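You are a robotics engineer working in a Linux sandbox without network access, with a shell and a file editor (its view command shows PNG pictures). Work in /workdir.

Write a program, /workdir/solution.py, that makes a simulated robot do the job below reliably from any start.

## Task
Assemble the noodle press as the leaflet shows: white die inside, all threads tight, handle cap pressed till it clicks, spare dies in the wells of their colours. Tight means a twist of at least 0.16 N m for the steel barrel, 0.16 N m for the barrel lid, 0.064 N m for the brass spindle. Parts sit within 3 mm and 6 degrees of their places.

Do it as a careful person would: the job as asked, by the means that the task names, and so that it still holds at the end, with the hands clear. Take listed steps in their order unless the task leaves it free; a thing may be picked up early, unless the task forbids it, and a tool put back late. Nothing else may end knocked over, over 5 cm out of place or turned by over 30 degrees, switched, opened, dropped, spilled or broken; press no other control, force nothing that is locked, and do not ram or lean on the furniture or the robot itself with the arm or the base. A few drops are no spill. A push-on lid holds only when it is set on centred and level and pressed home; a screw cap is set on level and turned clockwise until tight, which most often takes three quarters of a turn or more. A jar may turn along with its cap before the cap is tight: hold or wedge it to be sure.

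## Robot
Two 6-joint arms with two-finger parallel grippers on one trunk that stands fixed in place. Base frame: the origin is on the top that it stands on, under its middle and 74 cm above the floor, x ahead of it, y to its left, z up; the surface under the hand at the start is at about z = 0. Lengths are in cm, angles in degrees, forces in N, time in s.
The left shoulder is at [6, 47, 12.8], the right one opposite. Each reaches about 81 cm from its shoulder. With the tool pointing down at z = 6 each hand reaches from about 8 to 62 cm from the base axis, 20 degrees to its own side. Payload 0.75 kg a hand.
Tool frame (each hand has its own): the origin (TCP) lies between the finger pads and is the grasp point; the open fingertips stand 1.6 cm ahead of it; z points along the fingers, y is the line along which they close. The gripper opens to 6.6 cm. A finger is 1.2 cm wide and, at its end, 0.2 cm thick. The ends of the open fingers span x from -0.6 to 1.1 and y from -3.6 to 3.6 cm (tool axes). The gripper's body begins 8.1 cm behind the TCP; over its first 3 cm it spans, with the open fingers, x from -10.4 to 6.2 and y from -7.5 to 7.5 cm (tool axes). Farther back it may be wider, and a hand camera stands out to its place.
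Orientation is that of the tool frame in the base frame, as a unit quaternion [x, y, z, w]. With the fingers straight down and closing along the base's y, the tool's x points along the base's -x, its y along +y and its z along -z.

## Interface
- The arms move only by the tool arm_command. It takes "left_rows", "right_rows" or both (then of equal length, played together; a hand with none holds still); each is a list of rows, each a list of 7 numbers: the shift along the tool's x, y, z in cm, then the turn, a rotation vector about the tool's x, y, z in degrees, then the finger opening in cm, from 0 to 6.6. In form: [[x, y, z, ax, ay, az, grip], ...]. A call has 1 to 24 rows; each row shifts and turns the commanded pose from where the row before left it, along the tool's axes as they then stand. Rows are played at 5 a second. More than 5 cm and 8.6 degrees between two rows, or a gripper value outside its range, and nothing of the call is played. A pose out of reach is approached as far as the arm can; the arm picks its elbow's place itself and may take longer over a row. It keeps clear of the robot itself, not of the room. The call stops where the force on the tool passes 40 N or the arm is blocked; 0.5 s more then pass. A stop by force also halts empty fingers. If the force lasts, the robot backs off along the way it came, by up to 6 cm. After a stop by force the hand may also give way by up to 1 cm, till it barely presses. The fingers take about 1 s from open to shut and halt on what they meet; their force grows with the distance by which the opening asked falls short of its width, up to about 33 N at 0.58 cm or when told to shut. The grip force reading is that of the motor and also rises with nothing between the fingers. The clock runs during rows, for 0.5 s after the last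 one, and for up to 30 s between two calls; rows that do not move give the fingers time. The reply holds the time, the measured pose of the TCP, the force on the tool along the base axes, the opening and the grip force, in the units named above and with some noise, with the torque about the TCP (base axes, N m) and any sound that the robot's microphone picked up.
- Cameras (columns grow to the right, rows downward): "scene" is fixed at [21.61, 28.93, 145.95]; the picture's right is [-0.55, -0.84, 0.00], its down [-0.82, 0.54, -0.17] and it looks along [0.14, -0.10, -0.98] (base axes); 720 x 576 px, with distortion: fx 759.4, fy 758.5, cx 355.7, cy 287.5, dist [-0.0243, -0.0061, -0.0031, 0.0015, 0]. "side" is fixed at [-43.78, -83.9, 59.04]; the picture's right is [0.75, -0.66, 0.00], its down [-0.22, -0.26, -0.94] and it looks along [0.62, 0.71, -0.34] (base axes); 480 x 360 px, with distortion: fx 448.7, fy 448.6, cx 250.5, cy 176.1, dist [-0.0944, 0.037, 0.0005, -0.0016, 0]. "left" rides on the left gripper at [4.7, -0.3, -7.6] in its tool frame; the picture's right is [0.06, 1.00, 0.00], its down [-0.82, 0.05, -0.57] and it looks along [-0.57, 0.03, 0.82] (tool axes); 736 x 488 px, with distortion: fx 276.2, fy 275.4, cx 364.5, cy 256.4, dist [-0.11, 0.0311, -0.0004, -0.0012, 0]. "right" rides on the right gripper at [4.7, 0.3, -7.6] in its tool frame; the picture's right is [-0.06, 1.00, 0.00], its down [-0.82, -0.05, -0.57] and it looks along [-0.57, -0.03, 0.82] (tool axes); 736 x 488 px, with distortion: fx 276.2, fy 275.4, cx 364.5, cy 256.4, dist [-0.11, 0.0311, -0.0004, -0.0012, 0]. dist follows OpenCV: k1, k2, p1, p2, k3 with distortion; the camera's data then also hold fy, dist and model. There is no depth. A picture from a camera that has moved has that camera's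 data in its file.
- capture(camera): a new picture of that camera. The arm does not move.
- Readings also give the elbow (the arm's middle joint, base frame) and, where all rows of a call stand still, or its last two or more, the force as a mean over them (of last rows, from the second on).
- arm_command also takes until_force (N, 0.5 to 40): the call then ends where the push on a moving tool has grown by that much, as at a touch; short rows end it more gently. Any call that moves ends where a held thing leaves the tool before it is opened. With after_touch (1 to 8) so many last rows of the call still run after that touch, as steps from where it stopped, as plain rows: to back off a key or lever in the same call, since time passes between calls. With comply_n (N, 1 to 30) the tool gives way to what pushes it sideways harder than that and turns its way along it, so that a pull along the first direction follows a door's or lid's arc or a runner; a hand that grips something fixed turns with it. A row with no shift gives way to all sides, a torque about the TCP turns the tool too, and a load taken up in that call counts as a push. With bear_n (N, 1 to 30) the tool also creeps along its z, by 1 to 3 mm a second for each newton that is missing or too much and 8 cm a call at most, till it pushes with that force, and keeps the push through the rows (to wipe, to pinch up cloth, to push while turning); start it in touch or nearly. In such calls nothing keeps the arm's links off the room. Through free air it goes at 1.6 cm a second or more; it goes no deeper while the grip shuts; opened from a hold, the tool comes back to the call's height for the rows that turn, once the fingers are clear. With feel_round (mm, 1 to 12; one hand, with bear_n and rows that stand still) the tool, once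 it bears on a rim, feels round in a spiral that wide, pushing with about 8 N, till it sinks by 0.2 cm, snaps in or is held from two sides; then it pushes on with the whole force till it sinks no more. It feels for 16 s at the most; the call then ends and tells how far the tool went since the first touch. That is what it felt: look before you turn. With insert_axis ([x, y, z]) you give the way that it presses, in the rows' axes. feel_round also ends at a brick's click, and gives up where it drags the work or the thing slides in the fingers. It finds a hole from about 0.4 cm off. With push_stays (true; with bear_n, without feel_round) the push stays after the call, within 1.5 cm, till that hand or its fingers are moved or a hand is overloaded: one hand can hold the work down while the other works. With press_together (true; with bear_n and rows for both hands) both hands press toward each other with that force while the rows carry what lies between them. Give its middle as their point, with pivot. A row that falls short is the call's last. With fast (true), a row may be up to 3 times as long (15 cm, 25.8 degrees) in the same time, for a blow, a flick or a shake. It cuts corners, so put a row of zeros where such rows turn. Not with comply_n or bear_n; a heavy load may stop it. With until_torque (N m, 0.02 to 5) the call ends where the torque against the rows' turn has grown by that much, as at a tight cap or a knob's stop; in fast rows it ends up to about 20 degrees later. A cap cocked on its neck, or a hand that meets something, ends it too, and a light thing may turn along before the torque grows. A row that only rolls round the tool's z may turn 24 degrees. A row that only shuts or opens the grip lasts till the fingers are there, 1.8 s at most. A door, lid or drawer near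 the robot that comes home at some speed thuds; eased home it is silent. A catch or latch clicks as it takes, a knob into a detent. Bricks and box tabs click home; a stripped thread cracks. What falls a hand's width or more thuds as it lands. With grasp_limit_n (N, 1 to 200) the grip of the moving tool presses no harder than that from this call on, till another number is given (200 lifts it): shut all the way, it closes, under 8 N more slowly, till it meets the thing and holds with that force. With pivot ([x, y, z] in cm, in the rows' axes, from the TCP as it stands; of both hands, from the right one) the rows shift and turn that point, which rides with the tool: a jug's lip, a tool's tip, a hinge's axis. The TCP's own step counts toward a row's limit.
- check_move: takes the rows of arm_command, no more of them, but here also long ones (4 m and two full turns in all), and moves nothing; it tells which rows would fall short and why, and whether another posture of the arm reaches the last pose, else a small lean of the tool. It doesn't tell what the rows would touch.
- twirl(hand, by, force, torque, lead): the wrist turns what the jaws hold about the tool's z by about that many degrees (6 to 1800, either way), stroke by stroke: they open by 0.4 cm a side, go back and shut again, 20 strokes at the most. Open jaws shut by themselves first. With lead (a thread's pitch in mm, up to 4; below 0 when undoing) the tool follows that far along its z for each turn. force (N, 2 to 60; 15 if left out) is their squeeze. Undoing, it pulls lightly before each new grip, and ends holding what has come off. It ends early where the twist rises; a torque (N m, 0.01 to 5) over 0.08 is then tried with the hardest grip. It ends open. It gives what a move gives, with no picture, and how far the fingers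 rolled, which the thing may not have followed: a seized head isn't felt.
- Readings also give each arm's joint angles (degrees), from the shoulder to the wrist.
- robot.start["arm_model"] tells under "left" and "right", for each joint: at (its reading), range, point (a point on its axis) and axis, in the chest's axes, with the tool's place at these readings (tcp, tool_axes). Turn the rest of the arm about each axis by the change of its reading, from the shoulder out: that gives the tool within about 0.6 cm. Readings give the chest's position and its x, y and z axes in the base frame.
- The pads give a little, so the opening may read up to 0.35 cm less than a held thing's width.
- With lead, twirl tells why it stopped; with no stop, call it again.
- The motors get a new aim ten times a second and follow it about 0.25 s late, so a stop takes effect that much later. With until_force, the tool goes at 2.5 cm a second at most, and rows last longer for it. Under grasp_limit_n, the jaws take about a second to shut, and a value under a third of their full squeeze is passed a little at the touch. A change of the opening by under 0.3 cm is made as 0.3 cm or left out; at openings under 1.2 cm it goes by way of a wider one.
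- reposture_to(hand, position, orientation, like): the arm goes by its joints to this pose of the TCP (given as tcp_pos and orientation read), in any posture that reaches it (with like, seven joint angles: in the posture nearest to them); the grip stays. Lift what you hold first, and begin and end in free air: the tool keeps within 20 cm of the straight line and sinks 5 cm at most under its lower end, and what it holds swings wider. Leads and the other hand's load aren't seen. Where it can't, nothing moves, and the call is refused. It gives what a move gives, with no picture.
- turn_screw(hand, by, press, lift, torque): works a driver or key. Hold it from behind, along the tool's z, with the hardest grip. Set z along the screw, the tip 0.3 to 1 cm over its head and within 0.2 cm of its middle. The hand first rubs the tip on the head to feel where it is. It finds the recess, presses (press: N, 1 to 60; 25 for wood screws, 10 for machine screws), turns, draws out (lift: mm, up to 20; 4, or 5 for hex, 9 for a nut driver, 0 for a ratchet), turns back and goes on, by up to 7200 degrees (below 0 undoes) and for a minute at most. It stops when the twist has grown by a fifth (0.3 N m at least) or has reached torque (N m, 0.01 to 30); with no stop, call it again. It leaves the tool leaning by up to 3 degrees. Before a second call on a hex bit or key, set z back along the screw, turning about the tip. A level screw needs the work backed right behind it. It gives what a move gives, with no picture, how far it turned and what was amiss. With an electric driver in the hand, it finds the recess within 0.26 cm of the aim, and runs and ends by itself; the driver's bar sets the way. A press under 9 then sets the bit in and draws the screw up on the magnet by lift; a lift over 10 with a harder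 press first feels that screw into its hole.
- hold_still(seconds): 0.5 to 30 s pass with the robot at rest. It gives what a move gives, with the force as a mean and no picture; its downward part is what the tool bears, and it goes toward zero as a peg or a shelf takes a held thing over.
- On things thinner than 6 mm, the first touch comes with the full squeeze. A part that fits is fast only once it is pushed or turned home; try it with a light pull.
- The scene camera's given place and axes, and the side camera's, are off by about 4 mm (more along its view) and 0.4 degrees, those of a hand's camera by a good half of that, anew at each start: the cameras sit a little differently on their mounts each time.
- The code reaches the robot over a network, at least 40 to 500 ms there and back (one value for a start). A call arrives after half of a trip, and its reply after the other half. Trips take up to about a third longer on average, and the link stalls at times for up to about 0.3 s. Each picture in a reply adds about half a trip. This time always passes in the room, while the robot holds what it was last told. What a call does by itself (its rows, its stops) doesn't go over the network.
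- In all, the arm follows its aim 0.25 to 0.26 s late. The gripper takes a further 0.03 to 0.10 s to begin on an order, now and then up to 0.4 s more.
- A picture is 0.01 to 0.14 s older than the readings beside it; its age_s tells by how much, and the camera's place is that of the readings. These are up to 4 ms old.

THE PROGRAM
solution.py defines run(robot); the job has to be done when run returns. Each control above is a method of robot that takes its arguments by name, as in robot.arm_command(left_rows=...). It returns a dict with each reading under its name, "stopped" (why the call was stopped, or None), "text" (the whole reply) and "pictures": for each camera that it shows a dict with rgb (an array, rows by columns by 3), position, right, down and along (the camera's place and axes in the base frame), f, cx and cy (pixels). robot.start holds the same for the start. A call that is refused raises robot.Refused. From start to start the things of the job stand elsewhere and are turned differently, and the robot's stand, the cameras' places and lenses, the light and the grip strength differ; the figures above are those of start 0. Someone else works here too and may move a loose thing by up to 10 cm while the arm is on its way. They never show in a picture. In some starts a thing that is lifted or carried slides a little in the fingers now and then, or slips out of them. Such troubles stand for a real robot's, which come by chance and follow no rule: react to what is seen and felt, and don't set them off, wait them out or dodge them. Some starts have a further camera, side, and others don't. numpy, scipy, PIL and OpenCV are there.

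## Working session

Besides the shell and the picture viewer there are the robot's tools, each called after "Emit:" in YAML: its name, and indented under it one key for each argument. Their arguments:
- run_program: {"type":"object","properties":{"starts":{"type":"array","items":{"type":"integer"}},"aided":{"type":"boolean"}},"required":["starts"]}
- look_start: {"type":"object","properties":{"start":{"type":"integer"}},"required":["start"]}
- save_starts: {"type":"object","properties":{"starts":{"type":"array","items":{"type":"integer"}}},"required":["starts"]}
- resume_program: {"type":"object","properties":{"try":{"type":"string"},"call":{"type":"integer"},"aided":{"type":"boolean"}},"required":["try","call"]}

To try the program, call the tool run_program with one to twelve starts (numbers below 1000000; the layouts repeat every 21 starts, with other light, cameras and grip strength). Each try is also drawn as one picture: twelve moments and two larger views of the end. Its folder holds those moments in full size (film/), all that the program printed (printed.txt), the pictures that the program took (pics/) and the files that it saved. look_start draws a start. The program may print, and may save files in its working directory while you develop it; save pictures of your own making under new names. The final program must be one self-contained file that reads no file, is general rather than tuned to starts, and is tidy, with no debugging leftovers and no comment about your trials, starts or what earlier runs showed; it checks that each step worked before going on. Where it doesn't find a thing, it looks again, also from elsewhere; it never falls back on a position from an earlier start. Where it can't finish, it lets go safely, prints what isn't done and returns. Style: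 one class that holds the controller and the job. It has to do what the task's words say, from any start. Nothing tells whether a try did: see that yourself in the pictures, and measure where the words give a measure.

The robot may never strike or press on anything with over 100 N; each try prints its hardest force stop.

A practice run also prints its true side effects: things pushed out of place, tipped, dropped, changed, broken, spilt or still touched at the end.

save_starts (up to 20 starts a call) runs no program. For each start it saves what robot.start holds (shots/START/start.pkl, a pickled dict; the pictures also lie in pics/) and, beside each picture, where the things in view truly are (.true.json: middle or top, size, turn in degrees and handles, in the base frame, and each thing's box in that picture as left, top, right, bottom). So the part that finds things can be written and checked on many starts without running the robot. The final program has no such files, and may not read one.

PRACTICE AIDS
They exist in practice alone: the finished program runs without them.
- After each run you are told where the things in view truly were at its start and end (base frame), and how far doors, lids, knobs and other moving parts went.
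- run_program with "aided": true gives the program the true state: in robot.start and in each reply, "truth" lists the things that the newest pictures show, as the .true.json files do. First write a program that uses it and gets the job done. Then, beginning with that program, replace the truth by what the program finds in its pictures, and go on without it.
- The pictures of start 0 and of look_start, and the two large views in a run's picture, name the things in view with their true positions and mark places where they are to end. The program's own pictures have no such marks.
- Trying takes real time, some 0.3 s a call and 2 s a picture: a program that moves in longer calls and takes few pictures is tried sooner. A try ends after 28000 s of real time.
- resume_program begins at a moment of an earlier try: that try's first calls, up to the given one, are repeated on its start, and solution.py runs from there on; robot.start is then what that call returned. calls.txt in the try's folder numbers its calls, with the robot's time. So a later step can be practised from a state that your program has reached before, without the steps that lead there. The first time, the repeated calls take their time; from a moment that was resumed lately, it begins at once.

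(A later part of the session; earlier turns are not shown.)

Emit:
run_program:
  starts: [63005,63007,63008,63012,63013,63014,63015,63016,63017,63018,63019,63020]

```text
start 63005: the program ran to its end; ended at 2266 s after 1066 calls; force stops 0; side effects: none; picture: runs/050_start63005/film.png
truly, at the start (base frame, cm): noodle bowl middle [43.5, 23.3, 3.3], turned -90.0 degrees; steel pillar middle [35.0, 22.2, 4.7], turned -114.0 degrees; steel pillar middle [35.4, 43.3, 3.5], turned 24.0 degrees; press bridge middle [40.5, 35.8, 2.1], turned 0.0 degrees; white noodle die middle [16.9, 34.2, 1.7], turned 49.0 degrees; red noodle die middle [18.4, -12.2, 2.0], turned 36.0 degrees; green noodle die middle [27.5, -10.8, 2.0], turned 78.0 degrees; yellow noodle die middle [35.0, -10.8, 2.0], turned -175.0 degrees; orange piston middle [25.9, 26.3, 3.1], turned -177.0 degrees; cross handle middle [28.9, -21.3, 1.8], turned 86.0 degrees; steel barrel middle [13.7, 19.6, 2.9], turned -49.0 degrees; barrel lid middle [46.9, -15.5, 2.4], turned -146.0 degrees; brass spindle middle [47.2, -29.9, 2.5], turned 48.0 degrees; handle cap middle [39.8, -35.1, 0.8], turned 55.0 degrees; press foot middle [39.1, 3.8, 2.6], turned -90.0 degrees; pastry board middle [34.5, 3.8, 1.7], turned -90.0 degrees
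truly, at the end (base frame, cm): noodle bowl middle [42.0, 3.8, 4.7], turned 109.0 degrees; steel pillar middle [41.9, -3.7, 6.2], turned 137.0 degrees; steel pillar middle [41.9, 11.5, 6.2], turned 146.0 degrees; press bridge middle [41.9, 4.0, 9.3], turned -90.0 degrees; white noodle die middle [42.0, 3.9, 10.3], turned 153.0 degrees; red noodle die middle [33.2, 10.6, 3.4], turned 168.0 degrees; green noodle die middle [33.1, 3.8, 3.4], turned -57.0 degrees; yellow noodle die middle [33.2, -2.7, 3.4], turned -31.0 degrees; orange piston middle [42.0, 3.9, 13.0], turned -58.0 degrees; cross handle middle [42.0, 4.0, 19.5], turned 73.0 degrees; steel barrel middle [41.9, 4.0, 12.4], turned 48.0 degrees; barrel lid middle [41.9, 4.0, 15.6], turned -72.0 degrees; brass spindle middle [41.9, 4.0, 17.9], turned -107.0 degrees; handle cap middle [41.9, 4.0, 20.9], turned 108.0 degrees; yellow t-shirt middle [31.6, -46.1, 1.2], its own corners (two of the hem, then the upper outer ends) [[19.1, -39.1, 0.2], [20.4, -38.7, 1.2], [29.2, -47.2, 1.6], [29.7, -48.8, 0.5]], the middle of its top edge [21.9, -53.3, 0.9], 25% lying open; noodle press leaflet middle [61.9, 33.8, 13.3], turned -90.0 degrees
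Trouble: the bowl is not where it was.
Trouble: the spindle is not where it was.
Trouble: the green die does not sit in its place.
Trouble: the green die does not sit in its place.
The press is assembled.

start 63007: the program ran to its end; ended at 2083 s after 951 calls; force stops 0; side effects: none; picture: runs/050_start63007/film.png
truly, at the start (base frame, cm): noodle bowl middle [43.0, 25.6, 3.3], turned -177.0 degrees; steel pillar middle [45.5, 43.4, 3.5], turned 84.0 degrees; steel pillar middle [29.7, 22.4, 4.7], turned -57.0 degrees; press bridge middle [40.5, 35.8, 2.1], turned 0.0 degrees; white noodle die middle [25.6, 35.2, 2.0], turned -74.0 degrees; red noodle die middle [36.7, -29.4, 2.0], turned -111.0 degrees; green noodle die middle [52.7, -17.8, 1.5], turned -109.0 degrees; yellow noodle die middle [28.3, -32.5, 2.0], turned -104.0 degrees; orange piston middle [16.2, 34.6, 2.6], turned -114.0 degrees; cross handle middle [46.9, -28.4, 1.8], turned -6.0 degrees; steel barrel middle [17.7, 18.0, 4.1], turned 98.0 degrees; barrel lid middle [32.5, -21.8, 2.4], turned 93.0 degrees; brass spindle middle [34.8, -14.3, 2.5], turned 88.0 degrees; handle cap middle [25.8, -25.2, 2.0], turned -87.0 degrees; press foot middle [39.1, 3.8, 2.6], turned -90.0 degrees; pastry board middle [34.5, 3.8, 1.7], turned -90.0 degrees
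truly, at the end (base frame, cm): noodle bowl middle [42.1, 4.0, 4.7], turned -67.0 degrees; steel pillar middle [42.1, 11.4, 6.2], turned 166.0 degrees; steel pillar middle [42.0, -3.7, 6.2], turned 43.0 degrees; press bridge middle [42.1, 3.8, 9.3], turned -90.0 degrees; white noodle die middle [42.1, 3.8, 10.3], turned 109.0 degrees; red noodle die middle [33.3, 10.4, 3.4], turned 12.0 degrees; green noodle die middle [33.3, 3.8, 3.4], turned -80.0 degrees; yellow noodle die middle [33.3, -2.7, 3.4], turned -51.0 degrees; orange piston middle [42.2, 3.8, 13.0], turned 125.0 degrees; cross handle middle [42.1, 3.9, 19.5], turned 106.0 degrees; steel barrel middle [42.1, 3.8, 12.4], turned 43.0 degrees; barrel lid middle [42.1, 3.8, 15.6], turned 60.0 degrees; brass spindle middle [42.1, 3.8, 17.9], turned -131.0 degrees; handle cap middle [42.1, 3.8, 20.9], turned -71.0 degrees; yellow t-shirt middle [31.6, -46.2, 1.2], its own corners (two of the hem, then the upper outer ends) [[19.1, -39.1, 0.2], [20.4, -38.8, 1.2], [29.2, -47.2, 1.6], [29.7, -48.8, 0.5]], the middle of its top edge [21.8, -53.3, 0.9], 25% lying open; noodle press leaflet middle [61.9, 33.8, 13.3], turned -90.0 degrees
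Trouble: the spindle is not where it was.
The press is assembled.

start 63008: the program ran to its end; ended at 2603 s after 1131 calls; force stops 0; side effects: none; picture: runs/050_start63008/film.png
truly, at the start (base frame, cm): noodle bowl middle [43.5, 28.3, 3.3], turned -90.0 degrees; steel pillar middle [32.5, 23.0, 4.7], turned -2.0 degrees; steel pillar middle [35.3, 34.7, 4.7], turned 17.0 degrees; press bridge middle [41.1, 44.3, 2.1], turned -178.0 degrees; white noodle die middle [24.7, 44.5, 2.0], turned 13.0 degrees; red noodle die middle [51.0, -21.4, 2.0], turned 164.0 degrees; green noodle die middle [16.7, -6.6, 1.7], turned 73.0 degrees; yellow noodle die middle [26.1, 0.3, 2.0], turned 61.0 degrees; orange piston middle [20.1, 45.5, 3.1], turned 1.0 degrees; cross handle middle [45.8, -29.9, 0.6], turned 175.0 degrees; steel barrel middle [18.1, 30.4, 4.1], turned -90.0 degrees; barrel lid middle [42.0, -8.7, 2.4], turned -145.0 degrees; brass spindle middle [62.7, 5.9, 1.3], turned -9.0 degrees; handle cap middle [50.6, 2.6, 2.0], turned 145.0 degrees; press foot middle [39.1, 8.8, 2.6], turned -90.0 degrees; pastry board middle [34.5, 8.8, 1.7], turned -90.0 degrees
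truly, at the end (base frame, cm): noodle bowl middle [42.1, 8.8, 4.7], turned -88.0 degrees; steel pillar middle [42.0, 1.2, 6.2], turned 18.0 degrees; steel pillar middle [42.2, 16.4, 6.2], turned 109.0 degrees; press bridge middle [42.1, 8.8, 9.3], turned 89.0 degrees; white noodle die middle [42.0, 8.9, 10.3], turned 75.0 degrees; red noodle die middle [33.3, 15.4, 3.4], turned 71.0 degrees; green noodle die middle [33.4, 8.9, 3.4], turned -91.0 degrees; yellow noodle die middle [33.4, 2.3, 3.4], turned 117.0 degrees; orange piston middle [42.0, 8.9, 13.0], turned -150.0 degrees; cross handle middle [42.1, 8.9, 19.5], turned -118.0 degrees; steel barrel middle [42.1, 8.8, 12.4], turned -36.0 degrees; barrel lid middle [42.1, 8.8, 15.6], turned 145.0 degrees; brass spindle middle [42.1, 8.8, 17.9], turned -60.0 degrees; handle cap middle [42.1, 8.8, 20.9], turned -23.0 degrees; yellow t-shirt middle [31.6, -41.1, 1.2], its own corners (two of the hem, then the upper outer ends) [[19.1, -34.1, 0.2], [20.4, -33.7, 1.2], [29.2, -42.2, 1.6], [29.7, -43.8, 0.5]], the middle of its top edge [21.9, -48.3, 0.9], 25% lying open; noodle press leaflet middle [61.9, 38.8, 13.3], turned -90.0 degrees
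Trouble: there is no way to move the cap aside.
Trouble: the fingers do not get round the spindle.
Trouble: the handle is not where it was.
Trouble: the fingers do not get round the handle.
Trouble: the fingers did not close on the handle.
Trouble: the handle is not where it was.
Trouble: the green die does not sit in its place.
Trouble: the yellow die is not where it was.
The press is assembled.

start 63012: the program ran to its end; ended at 1805 s after 789 calls; force stops 0; side effects: none; picture: runs/050_start63012/film.png
truly, at the start (base frame, cm): noodle bowl middle [43.5, 28.3, 3.3], turned -90.0 degrees; steel pillar middle [39.8, 49.6, 0.9], turned 177.0 degrees; steel pillar middle [31.5, 33.5, 4.7], turned -118.0 degrees; press bridge middle [40.5, 40.8, 2.1], turned 0.0 degrees; white noodle die middle [15.5, 30.0, 1.4], turned 90.0 degrees; red noodle die middle [23.5, 1.9, 2.0], turned -4.0 degrees; green noodle die middle [29.2, -21.4, 2.0], turned -15.0 degrees; yellow noodle die middle [31.0, -28.9, 1.7], turned 82.0 degrees; orange piston middle [16.2, 36.6, 2.6], turned 52.0 degrees; cross handle middle [44.3, -27.3, 1.8], turned 40.0 degrees; steel barrel middle [24.6, 34.0, 4.1], turned 2.0 degrees; barrel lid middle [50.3, -11.1, 2.4], turned -113.0 degrees; brass spindle middle [20.1, -5.0, 2.5], turned -18.0 degrees; handle cap middle [36.2, -5.3, 2.0], turned 171.0 degrees; press foot middle [39.1, 8.8, 2.6], turned -90.0 degrees; pastry board middle [34.5, 8.8, 1.7], turned -90.0 degrees
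truly, at the end (base frame, cm): noodle bowl middle [42.0, 8.8, 4.7], turned -122.0 degrees; steel pillar middle [42.1, 16.4, 6.2], turned 124.0 degrees; steel pillar middle [42.1, 1.2, 6.2], turned 34.0 degrees; press bridge middle [42.1, 8.9, 9.3], turned 90.0 degrees; white noodle die middle [42.2, 8.9, 10.3], turned -33.0 degrees; red noodle die middle [33.2, 15.4, 3.4], turned 162.0 degrees; green noodle die middle [33.3, 8.8, 3.4], turned 162.0 degrees; yellow noodle die middle [33.3, 2.2, 3.4], turned 155.0 degrees; orange piston middle [42.2, 8.8, 13.0], turned -33.0 degrees; cross handle middle [42.1, 8.9, 19.5], turned 79.0 degrees; steel barrel middle [42.1, 8.9, 12.4], turned 27.0 degrees; barrel lid middle [42.1, 8.9, 15.6], turned -157.0 degrees; brass spindle middle [42.1, 8.9, 17.9], turned -161.0 degrees; handle cap middle [42.1, 8.9, 20.9], turned -160.0 degrees; yellow t-shirt middle [31.6, -41.1, 1.2], its own corners (two of the hem, then the upper outer ends) [[19.1, -34.1, 0.2], [20.4, -33.7, 1.2], [29.2, -42.2, 1.6], [29.7, -43.8, 0.5]], the middle of its top edge [21.9, -48.3, 0.9], 25% lying open; noodle press leaflet middle [61.9, 38.8, 13.3], turned -90.0 degrees
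The press is assembled.

start 63013: the program ran to its end; ended at 1879 s after 784 calls; force stops 0; side effects: none; picture: runs/050_start63013/film.png
truly, at the start (base frame, cm): noodle bowl middle [43.5, 28.3, 3.3], turned -90.0 degrees; steel pillar middle [31.5, 24.8, 4.7], turned -90.0 degrees; steel pillar middle [43.7, 48.5, 3.5], turned -135.0 degrees; press bridge middle [36.6, 40.3, 2.1], turned -9.0 degrees; white noodle die middle [21.0, 45.7, 2.0], turned -157.0 degrees; red noodle die middle [45.6, -22.6, 2.0], turned 158.0 degrees; green noodle die middle [22.4, 8.4, 2.0], turned -106.0 degrees; yellow noodle die middle [28.9, -23.5, 2.0], turned -15.0 degrees; orange piston middle [15.1, 30.1, 2.4], turned 72.0 degrees; cross handle middle [32.8, -15.5, 1.8], turned -33.0 degrees; steel barrel middle [16.0, 21.5, 3.7], turned 144.0 degrees; barrel lid middle [48.9, -7.6, 2.4], turned -16.0 degrees; brass spindle middle [34.0, -5.2, 2.5], turned -38.0 degrees; handle cap middle [25.9, 2.9, 2.0], turned -159.0 degrees; pastry board middle [34.5, 8.8, 1.7], turned -90.0 degrees; press foot middle [39.1, 8.8, 2.6], turned -90.0 degrees
truly, at the end (base frame, cm): noodle bowl middle [42.2, 8.8, 4.7], turned -35.0 degrees; steel pillar middle [42.1, 1.1, 6.2], turned 60.0 degrees; steel pillar middle [42.2, 16.3, 6.2], turned -145.0 degrees; press bridge middle [42.1, 8.7, 9.3], turned 90.0 degrees; white noodle die middle [42.2, 8.7, 10.3], turned -112.0 degrees; red noodle die middle [33.4, 15.3, 3.4], turned -76.0 degrees; green noodle die middle [33.4, 8.8, 3.4], turned 46.0 degrees; yellow noodle die middle [33.4, 2.2, 3.4], turned 115.0 degrees; orange piston middle [42.2, 8.6, 13.0], turned -147.0 degrees; cross handle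 middle [42.1, 8.7, 19.5], turned -102.0 degrees; steel barrel middle [42.1, 8.7, 12.4], turned -169.0 degrees; barrel lid middle [42.1, 8.7, 15.6], turned -72.0 degrees; brass spindle middle [42.1, 8.7, 17.9], turned -162.0 degrees; handle cap middle [42.1, 8.7, 20.9], turned -67.0 degrees; yellow t-shirt middle [31.6, -41.2, 1.2], its own corners (two of the hem, then the upper outer ends) [[19.1, -34.1, 0.2], [20.4, -33.8, 1.2], [29.2, -42.2, 1.6], [29.7, -43.8, 0.5]], the middle of its top edge [21.8, -48.3, 0.9], 25% lying open; noodle press leaflet middle [61.9, 38.8, 13.3], turned -90.0 degrees
Trouble: the fingers did not close on the piston.
The press is assembled.

start 63014: the program ran to its end; ended at 2049 s after 876 calls; force stops 0; side effects: none; picture: runs/050_start63014/film.png
truly, at the start (base frame, cm): noodle bowl middle [39.8, 29.2, 3.3], turned -179.0 degrees; steel pillar middle [27.1, 49.7, 3.5], turned -165.0 degrees; steel pillar middle [29.5, 41.6, 4.7], turned 160.0 degrees; press bridge middle [39.7, 45.6, 2.1], turned 97.0 degrees; white noodle die middle [21.5, 29.1, 2.0], turned -64.0 degrees; red noodle die middle [44.4, -21.7, 2.0], turned -150.0 degrees; green noodle die middle [16.7, -8.7, 1.7], turned 94.0 degrees; yellow noodle die middle [23.8, 8.0, 2.0], turned 35.0 degrees; orange piston middle [14.8, 21.4, 1.9], turned -153.0 degrees; cross handle middle [31.8, -18.4, 1.8], turned 157.0 degrees; steel barrel middle [21.7, 43.6, 4.1], turned 66.0 degrees; barrel lid middle [52.7, -11.8, 2.0], turned 68.0 degrees; brass spindle middle [26.4, -7.7, 2.5], turned -10.0 degrees; handle cap middle [24.3, 1.6, 2.0], turned 163.0 degrees; pastry board middle [34.5, 8.8, 1.7], turned -90.0 degrees; press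 foot middle [39.1, 8.8, 2.6], turned -90.0 degrees
truly, at the end (base frame, cm): noodle bowl middle [42.1, 8.8, 4.7], turned 3.0 degrees; steel pillar middle [42.1, 1.3, 6.2], turned -50.0 degrees; steel pillar middle [42.1, 16.4, 6.2], turned 13.0 degrees; press bridge middle [42.0, 8.9, 9.3], turned 90.0 degrees; white noodle die middle [42.0, 8.9, 10.3], turned -11.0 degrees; red noodle die middle [33.3, 15.5, 3.4], turned 119.0 degrees; green noodle die middle [33.2, 8.8, 3.4], turned -109.0 degrees; yellow noodle die middle [33.2, 2.3, 3.4], turned -10.0 degrees; orange piston middle [41.9, 8.8, 13.0], turned -5.0 degrees; cross handle middle [42.0, 8.9, 19.5], turned -117.0 degrees; steel barrel middle [42.0, 8.9, 12.4], turned 177.0 degrees; barrel lid middle [42.0, 8.9, 15.6], turned 70.0 degrees; brass spindle middle [42.0, 8.9, 17.9], turned 125.0 degrees; handle cap middle [42.0, 8.9, 20.9], turned -66.0 degrees; yellow t-shirt middle [31.6, -41.2, 1.2], its own corners (two of the hem, then the upper outer ends) [[19.1, -34.1, 0.2], [20.4, -33.8, 1.2], [29.2, -42.2, 1.6], [29.7, -43.8, 0.5]], the middle of its top edge [21.8, -48.3, 0.9], 25% lying open; noodle press leaflet middle [61.9, 38.8, 13.3], turned -90.0 degrees
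Trouble: the green die does not sit in its place.
Trouble: the green die does not sit in its place.
The press is assembled.

start 63015: the program ran to its end; ended at 2196 s after 902 calls; force stops 0; side effects: none; picture: runs/050_start63015/film.png
truly, at the start (base frame, cm): noodle bowl middle [43.5, 28.3, 3.3], turned -90.0 degrees; steel pillar middle [35.4, 23.9, 4.7], turned -127.0 degrees; steel pillar middle [35.5, 34.1, 4.7], turned -139.0 degrees; press bridge middle [38.6, 46.7, 2.0], turned -86.0 degrees; white noodle die middle [27.2, 33.5, 2.0], turned -80.0 degrees; red noodle die middle [30.8, -28.9, 1.7], turned -177.0 degrees; green noodle die middle [21.3, -8.8, 2.0], turned 85.0 degrees; yellow noodle die middle [27.8, -15.4, 2.0], turned 117.0 degrees; orange piston middle [29.2, 47.9, 1.9], turned 80.0 degrees; cross handle middle [44.3, -27.1, 1.8], turned 16.0 degrees; steel barrel middle [14.4, 23.3, 3.5], turned -75.0 degrees; barrel lid middle [52.3, -10.3, 2.1], turned -79.0 degrees; brass spindle middle [50.1, -19.2, 2.5], turned 116.0 degrees; handle cap middle [41.9, -18.6, 2.0], turned 42.0 degrees; press foot middle [39.1, 8.8, 2.6], turned -90.0 degrees; pastry board middle [34.5, 8.8, 1.7], turned -90.0 degrees
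truly, at the end (base frame, cm): noodle bowl middle [42.0, 8.9, 4.7], turned 179.0 degrees; steel pillar middle [42.0, 1.2, 6.2], turned 24.0 degrees; steel pillar middle [42.1, 16.4, 6.2], turned -101.0 degrees; press bridge middle [42.1, 8.8, 9.3], turned -91.0 degrees; white noodle die middle [42.0, 8.7, 10.3], turned 127.0 degrees; red noodle die middle [33.3, 15.5, 3.4], turned -37.0 degrees; green noodle die middle [33.2, 8.8, 3.4], turned -89.0 degrees; yellow noodle die middle [33.2, 2.1, 3.4], turned -150.0 degrees; orange piston middle [42.0, 8.7, 13.0], turned 166.0 degrees; cross handle middle [42.0, 8.8, 19.5], turned 71.0 degrees; steel barrel middle [42.1, 8.8, 12.4], turned -30.0 degrees; barrel lid middle [42.1, 8.8, 15.6], turned -117.0 degrees; brass spindle middle [42.1, 8.8, 17.9], turned 130.0 degrees; handle cap middle [42.1, 8.8, 20.9], turned 157.0 degrees; yellow t-shirt middle [31.6, -41.2, 1.2], its own corners (two of the hem, then the upper outer ends) [[19.1, -34.1, 0.2], [20.4, -33.8, 1.2], [29.2, -42.2, 1.6], [29.7, -43.8, 0.5]], the middle of its top edge [21.8, -48.3, 0.9], 25% lying open; noodle press leaflet middle [61.9, 38.8, 13.3], turned -90.0 degrees
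Trouble: the spindle is not where it was.
Trouble: the yellow die does not sit in its place.
The press is assembled.

start 63016: the program ran to its end; ended at 2198 s after 898 calls; force stops 0; side effects: none; picture: runs/050_start63016/film.png
truly, at the start (base frame, cm): noodle bowl middle [43.5, 28.3, 3.3], turned -90.0 degrees; steel pillar middle [30.0, 48.2, 3.5], turned 161.0 degrees; steel pillar middle [34.8, 25.1, 4.7], turned 177.0 degrees; press bridge middle [43.5, 44.8, 2.1], turned 114.0 degrees; white noodle die middle [19.0, 43.7, 2.0], turned -104.0 degrees; red noodle die middle [24.4, 9.2, 2.0], turned -156.0 degrees; green noodle die middle [52.1, -7.5, 1.8], turned 96.0 degrees; yellow noodle die middle [20.0, -10.1, 2.0], turned -126.0 degrees; orange piston middle [22.5, 29.2, 3.1], turned 75.0 degrees; cross handle middle [44.1, -22.9, 1.8], turned 152.0 degrees; steel barrel middle [16.1, 22.3, 3.8], turned -2.0 degrees; barrel lid middle [27.3, -25.7, 2.4], turned -42.0 degrees; brass spindle middle [30.4, -16.0, 2.5], turned 116.0 degrees; handle cap middle [41.1, -3.8, 2.0], turned -64.0 degrees; press foot middle [39.1, 8.8, 2.6], turned -90.0 degrees; pastry board middle [34.5, 8.8, 1.7], turned -90.0 degrees
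truly, at the end (base frame, cm): noodle bowl middle [42.2, 8.7, 4.7], turned -43.0 degrees; steel pillar middle [42.1, 1.2, 6.2], turned -7.0 degrees; steel pillar middle [42.1, 16.3, 6.2], turned 33.0 degrees; press bridge middle [42.1, 8.7, 9.3], turned 90.0 degrees; white noodle die middle [42.1, 8.8, 10.3], turned 131.0 degrees; red noodle die middle [33.4, 15.3, 3.4], turned -17.0 degrees; green noodle die middle [33.4, 8.8, 3.4], turned 82.0 degrees; yellow noodle die middle [33.3, 2.1, 3.4], turned -11.0 degrees; orange piston middle [42.1, 8.8, 13.0], turned -70.0 degrees; cross handle middle [42.1, 8.8, 19.5], turned -84.0 degrees; steel barrel middle [42.1, 8.7, 12.4], turned 64.0 degrees; barrel lid middle [42.1, 8.7, 15.6], turned -132.0 degrees; brass spindle middle [42.1, 8.7, 17.9], turned 96.0 degrees; handle cap middle [42.1, 8.7, 20.9], turned 79.0 degrees; yellow t-shirt middle [31.6, -41.1, 1.2], its own corners (two of the hem, then the upper outer ends) [[19.1, -34.1, 0.2], [20.4, -33.7, 1.2], [29.2, -42.2, 1.6], [29.7, -43.8, 0.5]], the middle of its top edge [21.9, -48.3, 0.9], 25% lying open; noodle press leaflet middle [61.9, 38.8, 13.3], turned -90.0 degrees
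Trouble: the right arm was stopped in row 8 (right hand): the held thing left the tool; the commanded pose is now the measured one.
The press is assembled.

start 63017: the program ran to its end; ended at 2284 s after 985 calls; force stops 0; side effects: none; picture: runs/050_start63017/film.png
truly, at the start (base frame, cm): noodle bowl middle [43.5, 28.3, 3.3], turned -90.0 degrees; steel pillar middle [36.8, 50.7, 3.5], turned 10.0 degrees; steel pillar middle [35.5, 35.2, 4.7], turned 32.0 degrees; press bridge middle [40.5, 40.8, 2.1], turned 0.0 degrees; white noodle die middle [16.6, 37.2, 1.6], turned -104.0 degrees; red noodle die middle [22.1, 6.9, 2.0], turned 8.0 degrees; green noodle die middle [50.9, -14.2, 2.0], turned -12.0 degrees; yellow noodle die middle [52.0, -4.3, 1.8], turned 180.0 degrees; orange piston middle [22.6, 27.8, 3.1], turned 34.0 degrees; cross handle middle [48.6, -28.4, 1.8], turned -37.0 degrees; steel barrel middle [20.7, 47.2, 3.8], turned 81.0 degrees; barrel lid middle [31.0, -14.9, 2.4], turned 16.0 degrees; brass spindle middle [33.0, -23.8, 2.5], turned -28.0 degrees; handle cap middle [22.8, -2.2, 2.0], turned 119.0 degrees; press foot middle [39.1, 8.8, 2.6], turned -90.0 degrees; pastry board middle [34.5, 8.8, 1.7], turned -90.0 degrees
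truly, at the end (base frame, cm): noodle bowl middle [42.2, 8.7, 4.7], turned -85.0 degrees; steel pillar middle [42.0, 1.0, 6.2], turned -160.0 degrees; steel pillar middle [42.2, 16.2, 6.2], turned -96.0 degrees; press bridge middle [42.1, 8.6, 9.3], turned -90.0 degrees; white noodle die middle [42.1, 8.7, 10.3], turned -24.0 degrees; red noodle die middle [33.3, 15.3, 3.4], turned 65.0 degrees; green noodle die middle [33.2, 8.7, 3.4], turned -141.0 degrees; yellow noodle die middle [33.3, 2.1, 3.4], turned 165.0 degrees; orange piston middle [42.1, 8.7, 13.0], turned -89.0 degrees; cross handle middle [42.1, 8.6, 19.5], turned 68.0 degrees; steel barrel middle [42.1, 8.6, 12.4], turned 175.0 degrees; barrel lid middle [42.1, 8.6, 15.6], turned 13.0 degrees; brass spindle middle [42.1, 8.6, 17.9], turned -52.0 degrees; handle cap middle [42.1, 8.6, 20.9], turned -93.0 degrees; yellow t-shirt middle [31.6, -41.2, 1.2], its own corners (two of the hem, then the upper outer ends) [[19.1, -34.1, 0.2], [20.4, -33.8, 1.2], [29.2, -42.2, 1.6], [29.7, -43.8, 0.5]], the middle of its top edge [21.8, -48.3, 0.9], 25% lying open; noodle press leaflet middle [62.0, 38.8, 13.3], turned -90.0 degrees
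Trouble: the left arm was stopped in row 5 (left hand): the held thing left the tool; the commanded pose is now the measured one.
The press is assembled.

start 63018: the program ran to its end; ended at 2258 s after 887 calls; force stops 0; side effects: none; picture: runs/050_start63018/film.png
truly, at the start (base frame, cm): noodle bowl middle [44.1, 31.6, 3.3], turned 99.0 degrees; steel pillar middle [33.9, 22.4, 4.7], turned -50.0 degrees; steel pillar middle [34.1, 35.0, 4.7], turned 103.0 degrees; press bridge middle [40.6, 49.3, 0.9], turned 15.0 degrees; white noodle die middle [19.6, 47.0, 1.5], turned 37.0 degrees; red noodle die middle [24.9, 8.2, 2.0], turned 24.0 degrees; green noodle die middle [36.4, -11.8, 2.0], turned 55.0 degrees; yellow noodle die middle [43.5, -29.2, 1.6], turned 58.0 degrees; orange piston middle [16.0, 25.9, 2.6], turned 12.0 degrees; cross handle middle [52.7, -21.4, 1.4], turned 124.0 degrees; steel barrel middle [13.8, 34.1, 2.9], turned -126.0 degrees; barrel lid middle [48.1, -9.1, 2.4], turned 42.0 degrees; brass spindle middle [23.2, -3.2, 2.5], turned -71.0 degrees; handle cap middle [29.7, -22.9, 2.0], turned 50.0 degrees; pastry board middle [34.5, 8.8, 1.7], turned -90.0 degrees; press foot middle [39.1, 8.8, 2.6], turned -90.0 degrees
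truly, at the end (base frame, cm): noodle bowl middle [42.2, 8.8, 4.7], turned 171.0 degrees; steel pillar middle [42.1, 1.1, 6.2], turned 149.0 degrees; steel pillar middle [42.2, 16.3, 6.2], turned 79.0 degrees; press bridge middle [42.1, 8.7, 9.3], turned -91.0 degrees; white noodle die middle [42.2, 8.7, 10.3], turned 93.0 degrees; red noodle die middle [33.4, 15.3, 3.4], turned -79.0 degrees; green noodle die middle [33.3, 8.7, 3.4], turned -121.0 degrees; yellow noodle die middle [33.2, 2.1, 3.4], turned 164.0 degrees; orange piston middle [42.2, 8.7, 13.0], turned 88.0 degrees; cross handle middle [42.1, 8.7, 19.5], turned 119.0 degrees; steel barrel middle [42.1, 8.7, 12.4], turned 172.0 degrees; barrel lid middle [42.1, 8.7, 15.6], turned 75.0 degrees; brass spindle middle [42.1, 8.7, 17.9], turned 116.0 degrees; handle cap middle [42.1, 8.7, 20.9], turned 97.0 degrees; yellow t-shirt middle [31.6, -41.1, 1.2], its own corners (two of the hem, then the upper outer ends) [[19.1, -34.1, 0.2], [20.4, -33.7, 1.2], [29.2, -42.2, 1.6], [29.7, -43.8, 0.5]], the middle of its top edge [21.9, -48.3, 0.9], 25% lying open; noodle press leaflet middle [61.9, 38.8, 13.3], turned -90.0 degrees
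Trouble: the cap is not where it was.
The press is assembled.

start 63019: the program ran to its end; ended at 2216 s after 909 calls; force stops 0; side effects: none; picture: runs/050_start63019/film.png
truly, at the start (base frame, cm): noodle bowl middle [44.3, 28.6, 3.3], turned 81.0 degrees; steel pillar middle [30.6, 27.1, 4.7], turned 43.0 degrees; steel pillar middle [33.5, 50.1, 0.9], turned -175.0 degrees; press bridge middle [40.5, 40.8, 2.1], turned 0.0 degrees; white noodle die middle [22.5, 45.3, 2.0], turned 173.0 degrees; red noodle die middle [52.3, -23.8, 1.7], turned 46.0 degrees; green noodle die middle [48.8, -8.9, 2.0], turned 172.0 degrees; yellow noodle die middle [38.1, -6.4, 2.0], turned -92.0 degrees; orange piston middle [20.3, 32.2, 3.1], turned 54.0 degrees; cross handle middle [33.0, -26.4, 1.8], turned -75.0 degrees; steel barrel middle [13.5, 23.6, 2.9], turned 10.0 degrees; barrel lid middle [43.7, -27.1, 2.4], turned -13.0 degrees; brass spindle middle [50.4, 3.3, 2.5], turned 100.0 degrees; handle cap middle [26.0, 1.8, 2.0], turned -118.0 degrees; press foot middle [39.1, 8.8, 2.6], turned -90.0 degrees; pastry board middle [34.5, 8.8, 1.7], turned -90.0 degrees
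truly, at the end (base frame, cm): noodle bowl middle [42.1, 8.9, 4.7], turned 48.0 degrees; steel pillar middle [42.0, 1.3, 6.2], turned -29.0 degrees; steel pillar middle [42.1, 16.5, 6.2], turned -57.0 degrees; press bridge middle [42.0, 8.9, 9.3], turned 90.0 degrees; white noodle die middle [42.0, 8.9, 10.3], turned -133.0 degrees; red noodle die middle [33.3, 15.6, 3.4], turned 71.0 degrees; green noodle die middle [33.3, 9.0, 3.4], turned 63.0 degrees; yellow noodle die middle [33.3, 2.2, 3.4], turned 40.0 degrees; orange piston middle [41.9, 8.9, 13.0], turned 117.0 degrees; cross handle middle [42.0, 8.9, 19.5], turned -85.0 degrees; steel barrel middle [42.0, 8.9, 12.4], turned -115.0 degrees; barrel lid middle [42.0, 8.9, 15.6], turned 51.0 degrees; brass spindle middle [42.0, 8.9, 17.9], turned 158.0 degrees; handle cap middle [42.0, 8.9, 20.9], turned -26.0 degrees; yellow t-shirt middle [31.6, -41.1, 1.2], its own corners (two of the hem, then the upper outer ends) [[19.1, -34.1, 0.2], [20.4, -33.7, 1.2], [29.2, -42.2, 1.6], [29.7, -43.8, 0.5]], the middle of its top edge [21.9, -48.3, 0.9], 25% lying open; noodle press leaflet middle [62.0, 39.4, 13.3], turned -90.0 degrees
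Trouble: the lid is not where it was.
The press is assembled.

start 63020: the program ran to its end; ended at 2047 s after 911 calls; force stops 0; side effects: none; picture: runs/050_start63020/film.png
truly, at the start (base frame, cm): noodle bowl middle [43.5, 28.3, 3.3], turned -90.0 degrees; steel pillar middle [27.5, 50.2, 3.5], turned -57.0 degrees; steel pillar middle [37.4, 46.3, 3.5], turned 14.0 degrees; press bridge middle [40.5, 40.8, 2.1], turned 0.0 degrees; white noodle die middle [16.0, 33.5, 1.5], turned -42.0 degrees; red noodle die middle [31.6, -28.1, 2.0], turned -77.0 degrees; green noodle die middle [22.4, -1.3, 2.0], turned 46.0 degrees; yellow noodle die middle [23.2, 7.7, 2.0], turned 137.0 degrees; orange piston middle [21.3, 42.0, 3.1], turned -30.0 degrees; cross handle middle [45.3, -28.3, 1.8], turned -94.0 degrees; steel barrel middle [14.4, 23.2, 2.9], turned 133.0 degrees; barrel lid middle [46.8, -11.9, 2.4], turned -127.0 degrees; brass spindle middle [50.6, -22.5, 2.5], turned -169.0 degrees; handle cap middle [36.7, -22.2, 2.0], turned -51.0 degrees; press foot middle [39.1, 8.8, 2.6], turned -90.0 degrees; pastry board middle [34.5, 8.8, 1.7], turned -90.0 degrees
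truly, at the end (base frame, cm): noodle bowl middle [42.2, 8.8, 4.7], turned 128.0 degrees; steel pillar middle [42.0, 1.1, 6.2], turned 129.0 degrees; steel pillar middle [42.0, 16.4, 6.2], turned -32.0 degrees; press bridge middle [42.0, 8.8, 9.3], turned 90.0 degrees; white noodle die middle [41.9, 8.9, 10.3], turned 171.0 degrees; red noodle die middle [33.3, 15.5, 3.4], turned -26.0 degrees; green noodle die middle [33.3, 8.7, 3.4], turned -38.0 degrees; yellow noodle die middle [33.2, 2.1, 3.4], turned 77.0 degrees; orange piston middle [42.0, 8.9, 13.0], turned 176.0 degrees; cross handle middle [42.0, 8.8, 19.5], turned 91.0 degrees; steel barrel middle [42.0, 8.8, 12.4], turned -148.0 degrees; barrel lid middle [42.0, 8.8, 15.6], turned -115.0 degrees; brass spindle middle [42.0, 8.8, 17.9], turned 93.0 degrees; handle cap middle [42.0, 8.8, 20.9], turned -12.0 degrees; yellow t-shirt middle [31.6, -41.1, 1.2], its own corners (two of the hem, then the upper outer ends) [[19.1, -34.1, 0.2], [20.4, -33.7, 1.2], [29.2, -42.2, 1.6], [29.7, -43.8, 0.5]], the middle of its top edge [21.9, -48.3, 0.9], 25% lying open; noodle press leaflet middle [61.9, 38.8, 13.3], turned -90.0 degrees
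Trouble: the piston is not where it was.
The press is assembled.
```

```bash
cd /workdir; md5sum solution.py; ls runs/050_start63005 runs/050_start63005/film; python3 - <<'E'
import cv2,glob,numpy as np
T=[]
for d in sorted(glob.glob('runs/050_*')):
    f=max(glob.glob(d+'/pics/*.png'),key=lambda p:int(p.split('/')[-1].split('_')[0]))
    im=cv2.resize(cv2.imread(f)[:300,100:640],(486,270)); cv2.putText(im,d[-5:],(5,262),0,0.7,(0,255,255),2); T.append(im)
cv2.imwrite('/tmp/ends.png',np.vstack([np.hstack(T[i:i+3]) for i in range(0,12,3)]))
E
```

```text
f3abd5fbf7a6cdbde0827f2f9154d1e2  solution.py
runs/050_start63005:
calls.txt
film
film.png
pics
printed.txt
solution.py

runs/050_start63005/film:
00_0s.png
01_43s.png
02_99s.png
03_175s.png
04_318s.png
05_492s.png
06_807s.png
07_995s.png
08_1229s.png
09_1519s.png
10_1870s.png
11_2266s.png
```

View /tmp/ends.png

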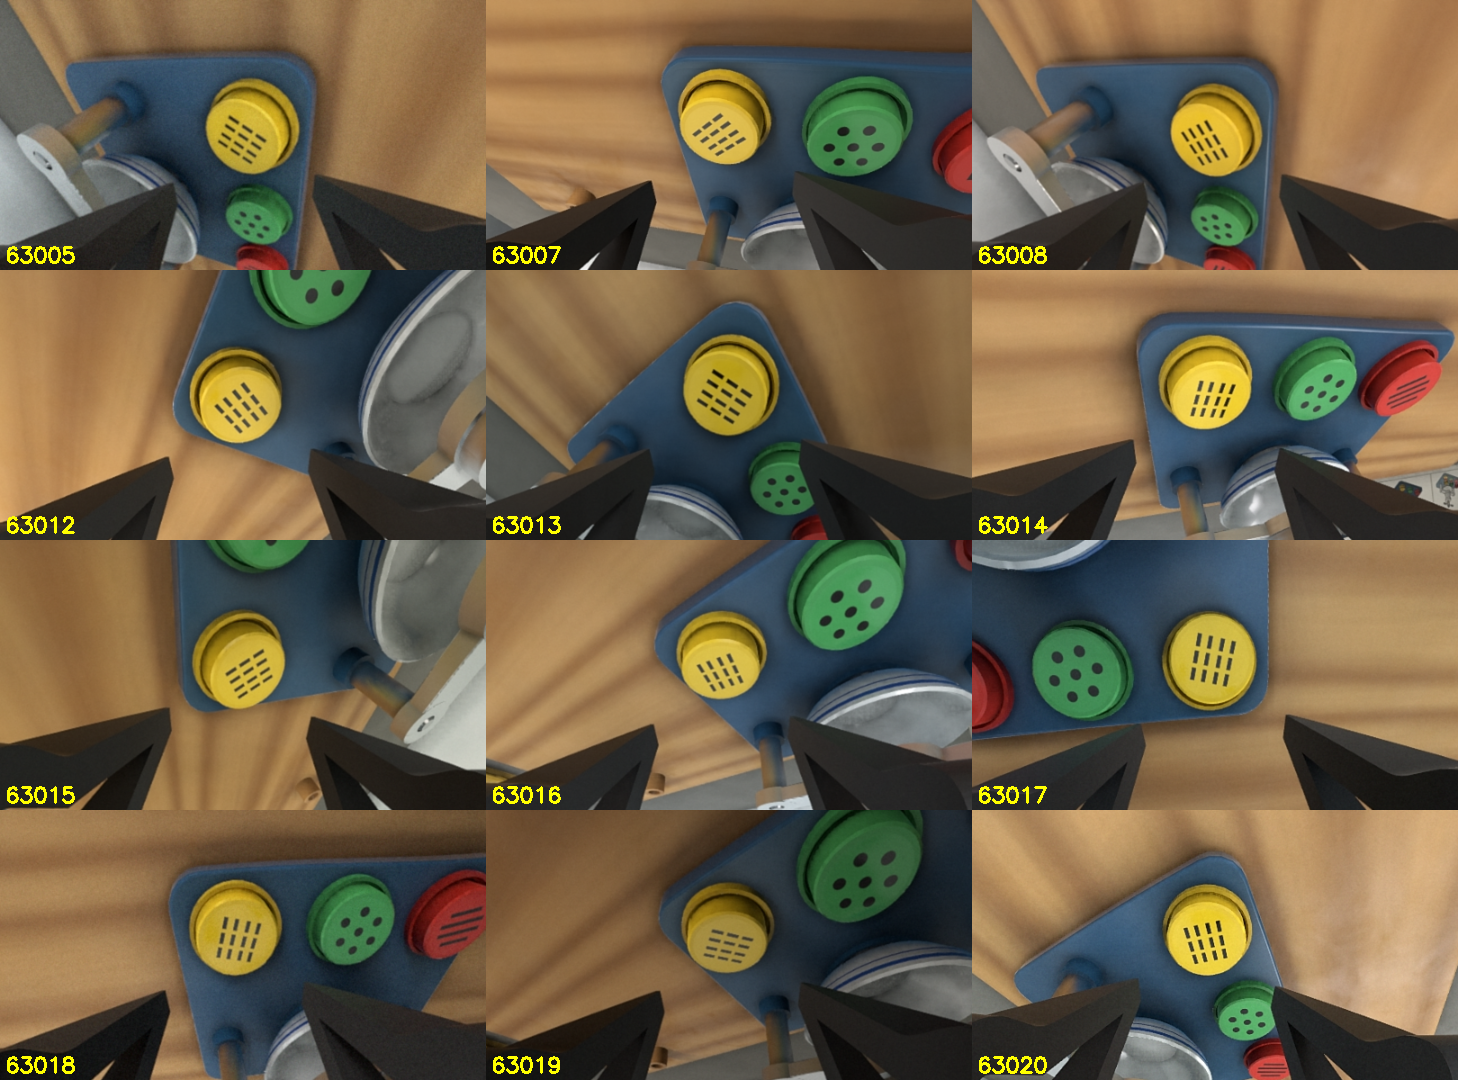

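View /workdir/runs/050_start63008/film.png

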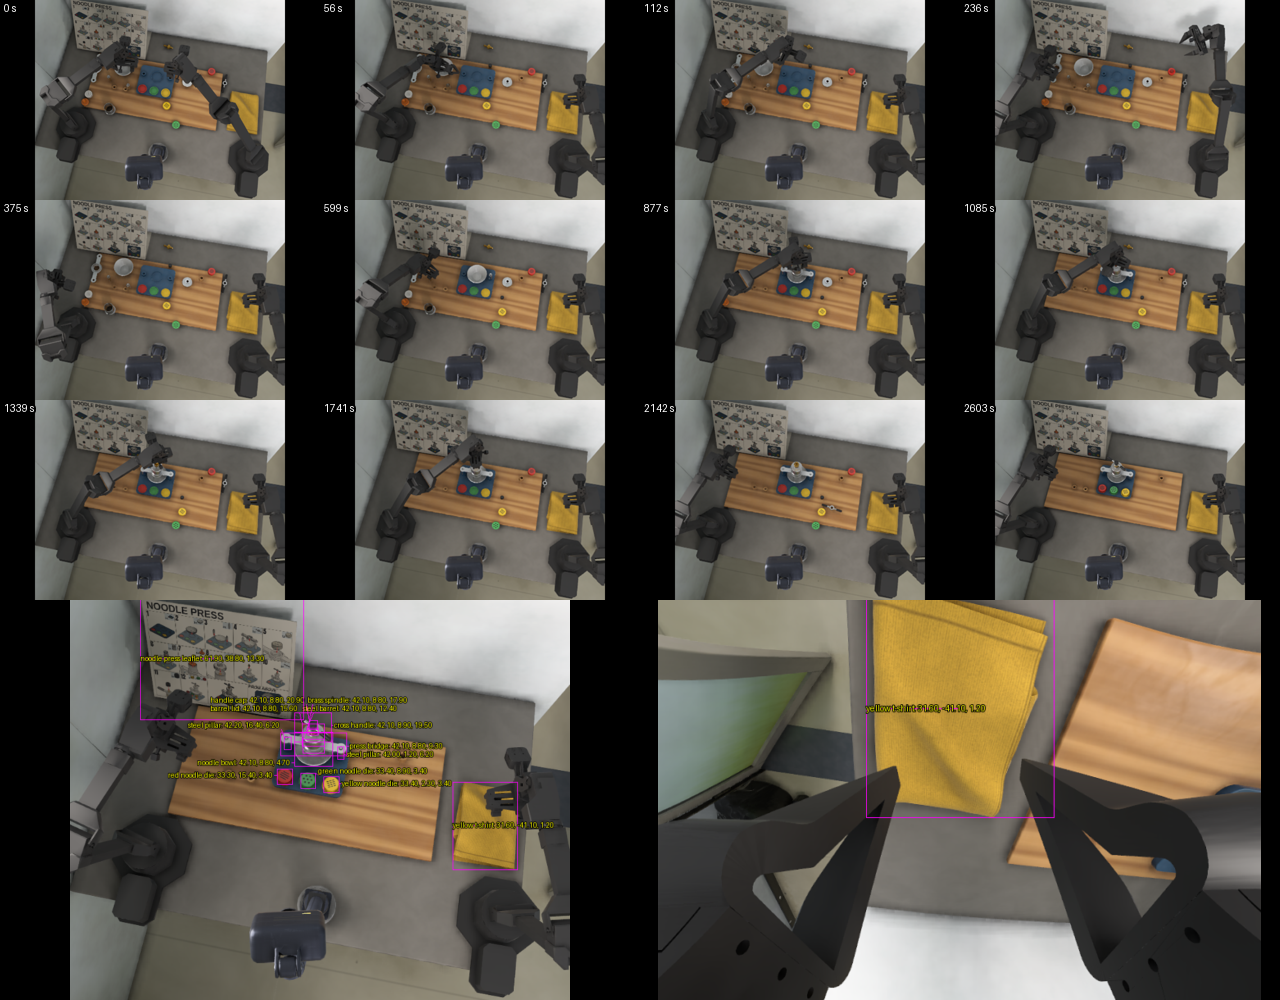

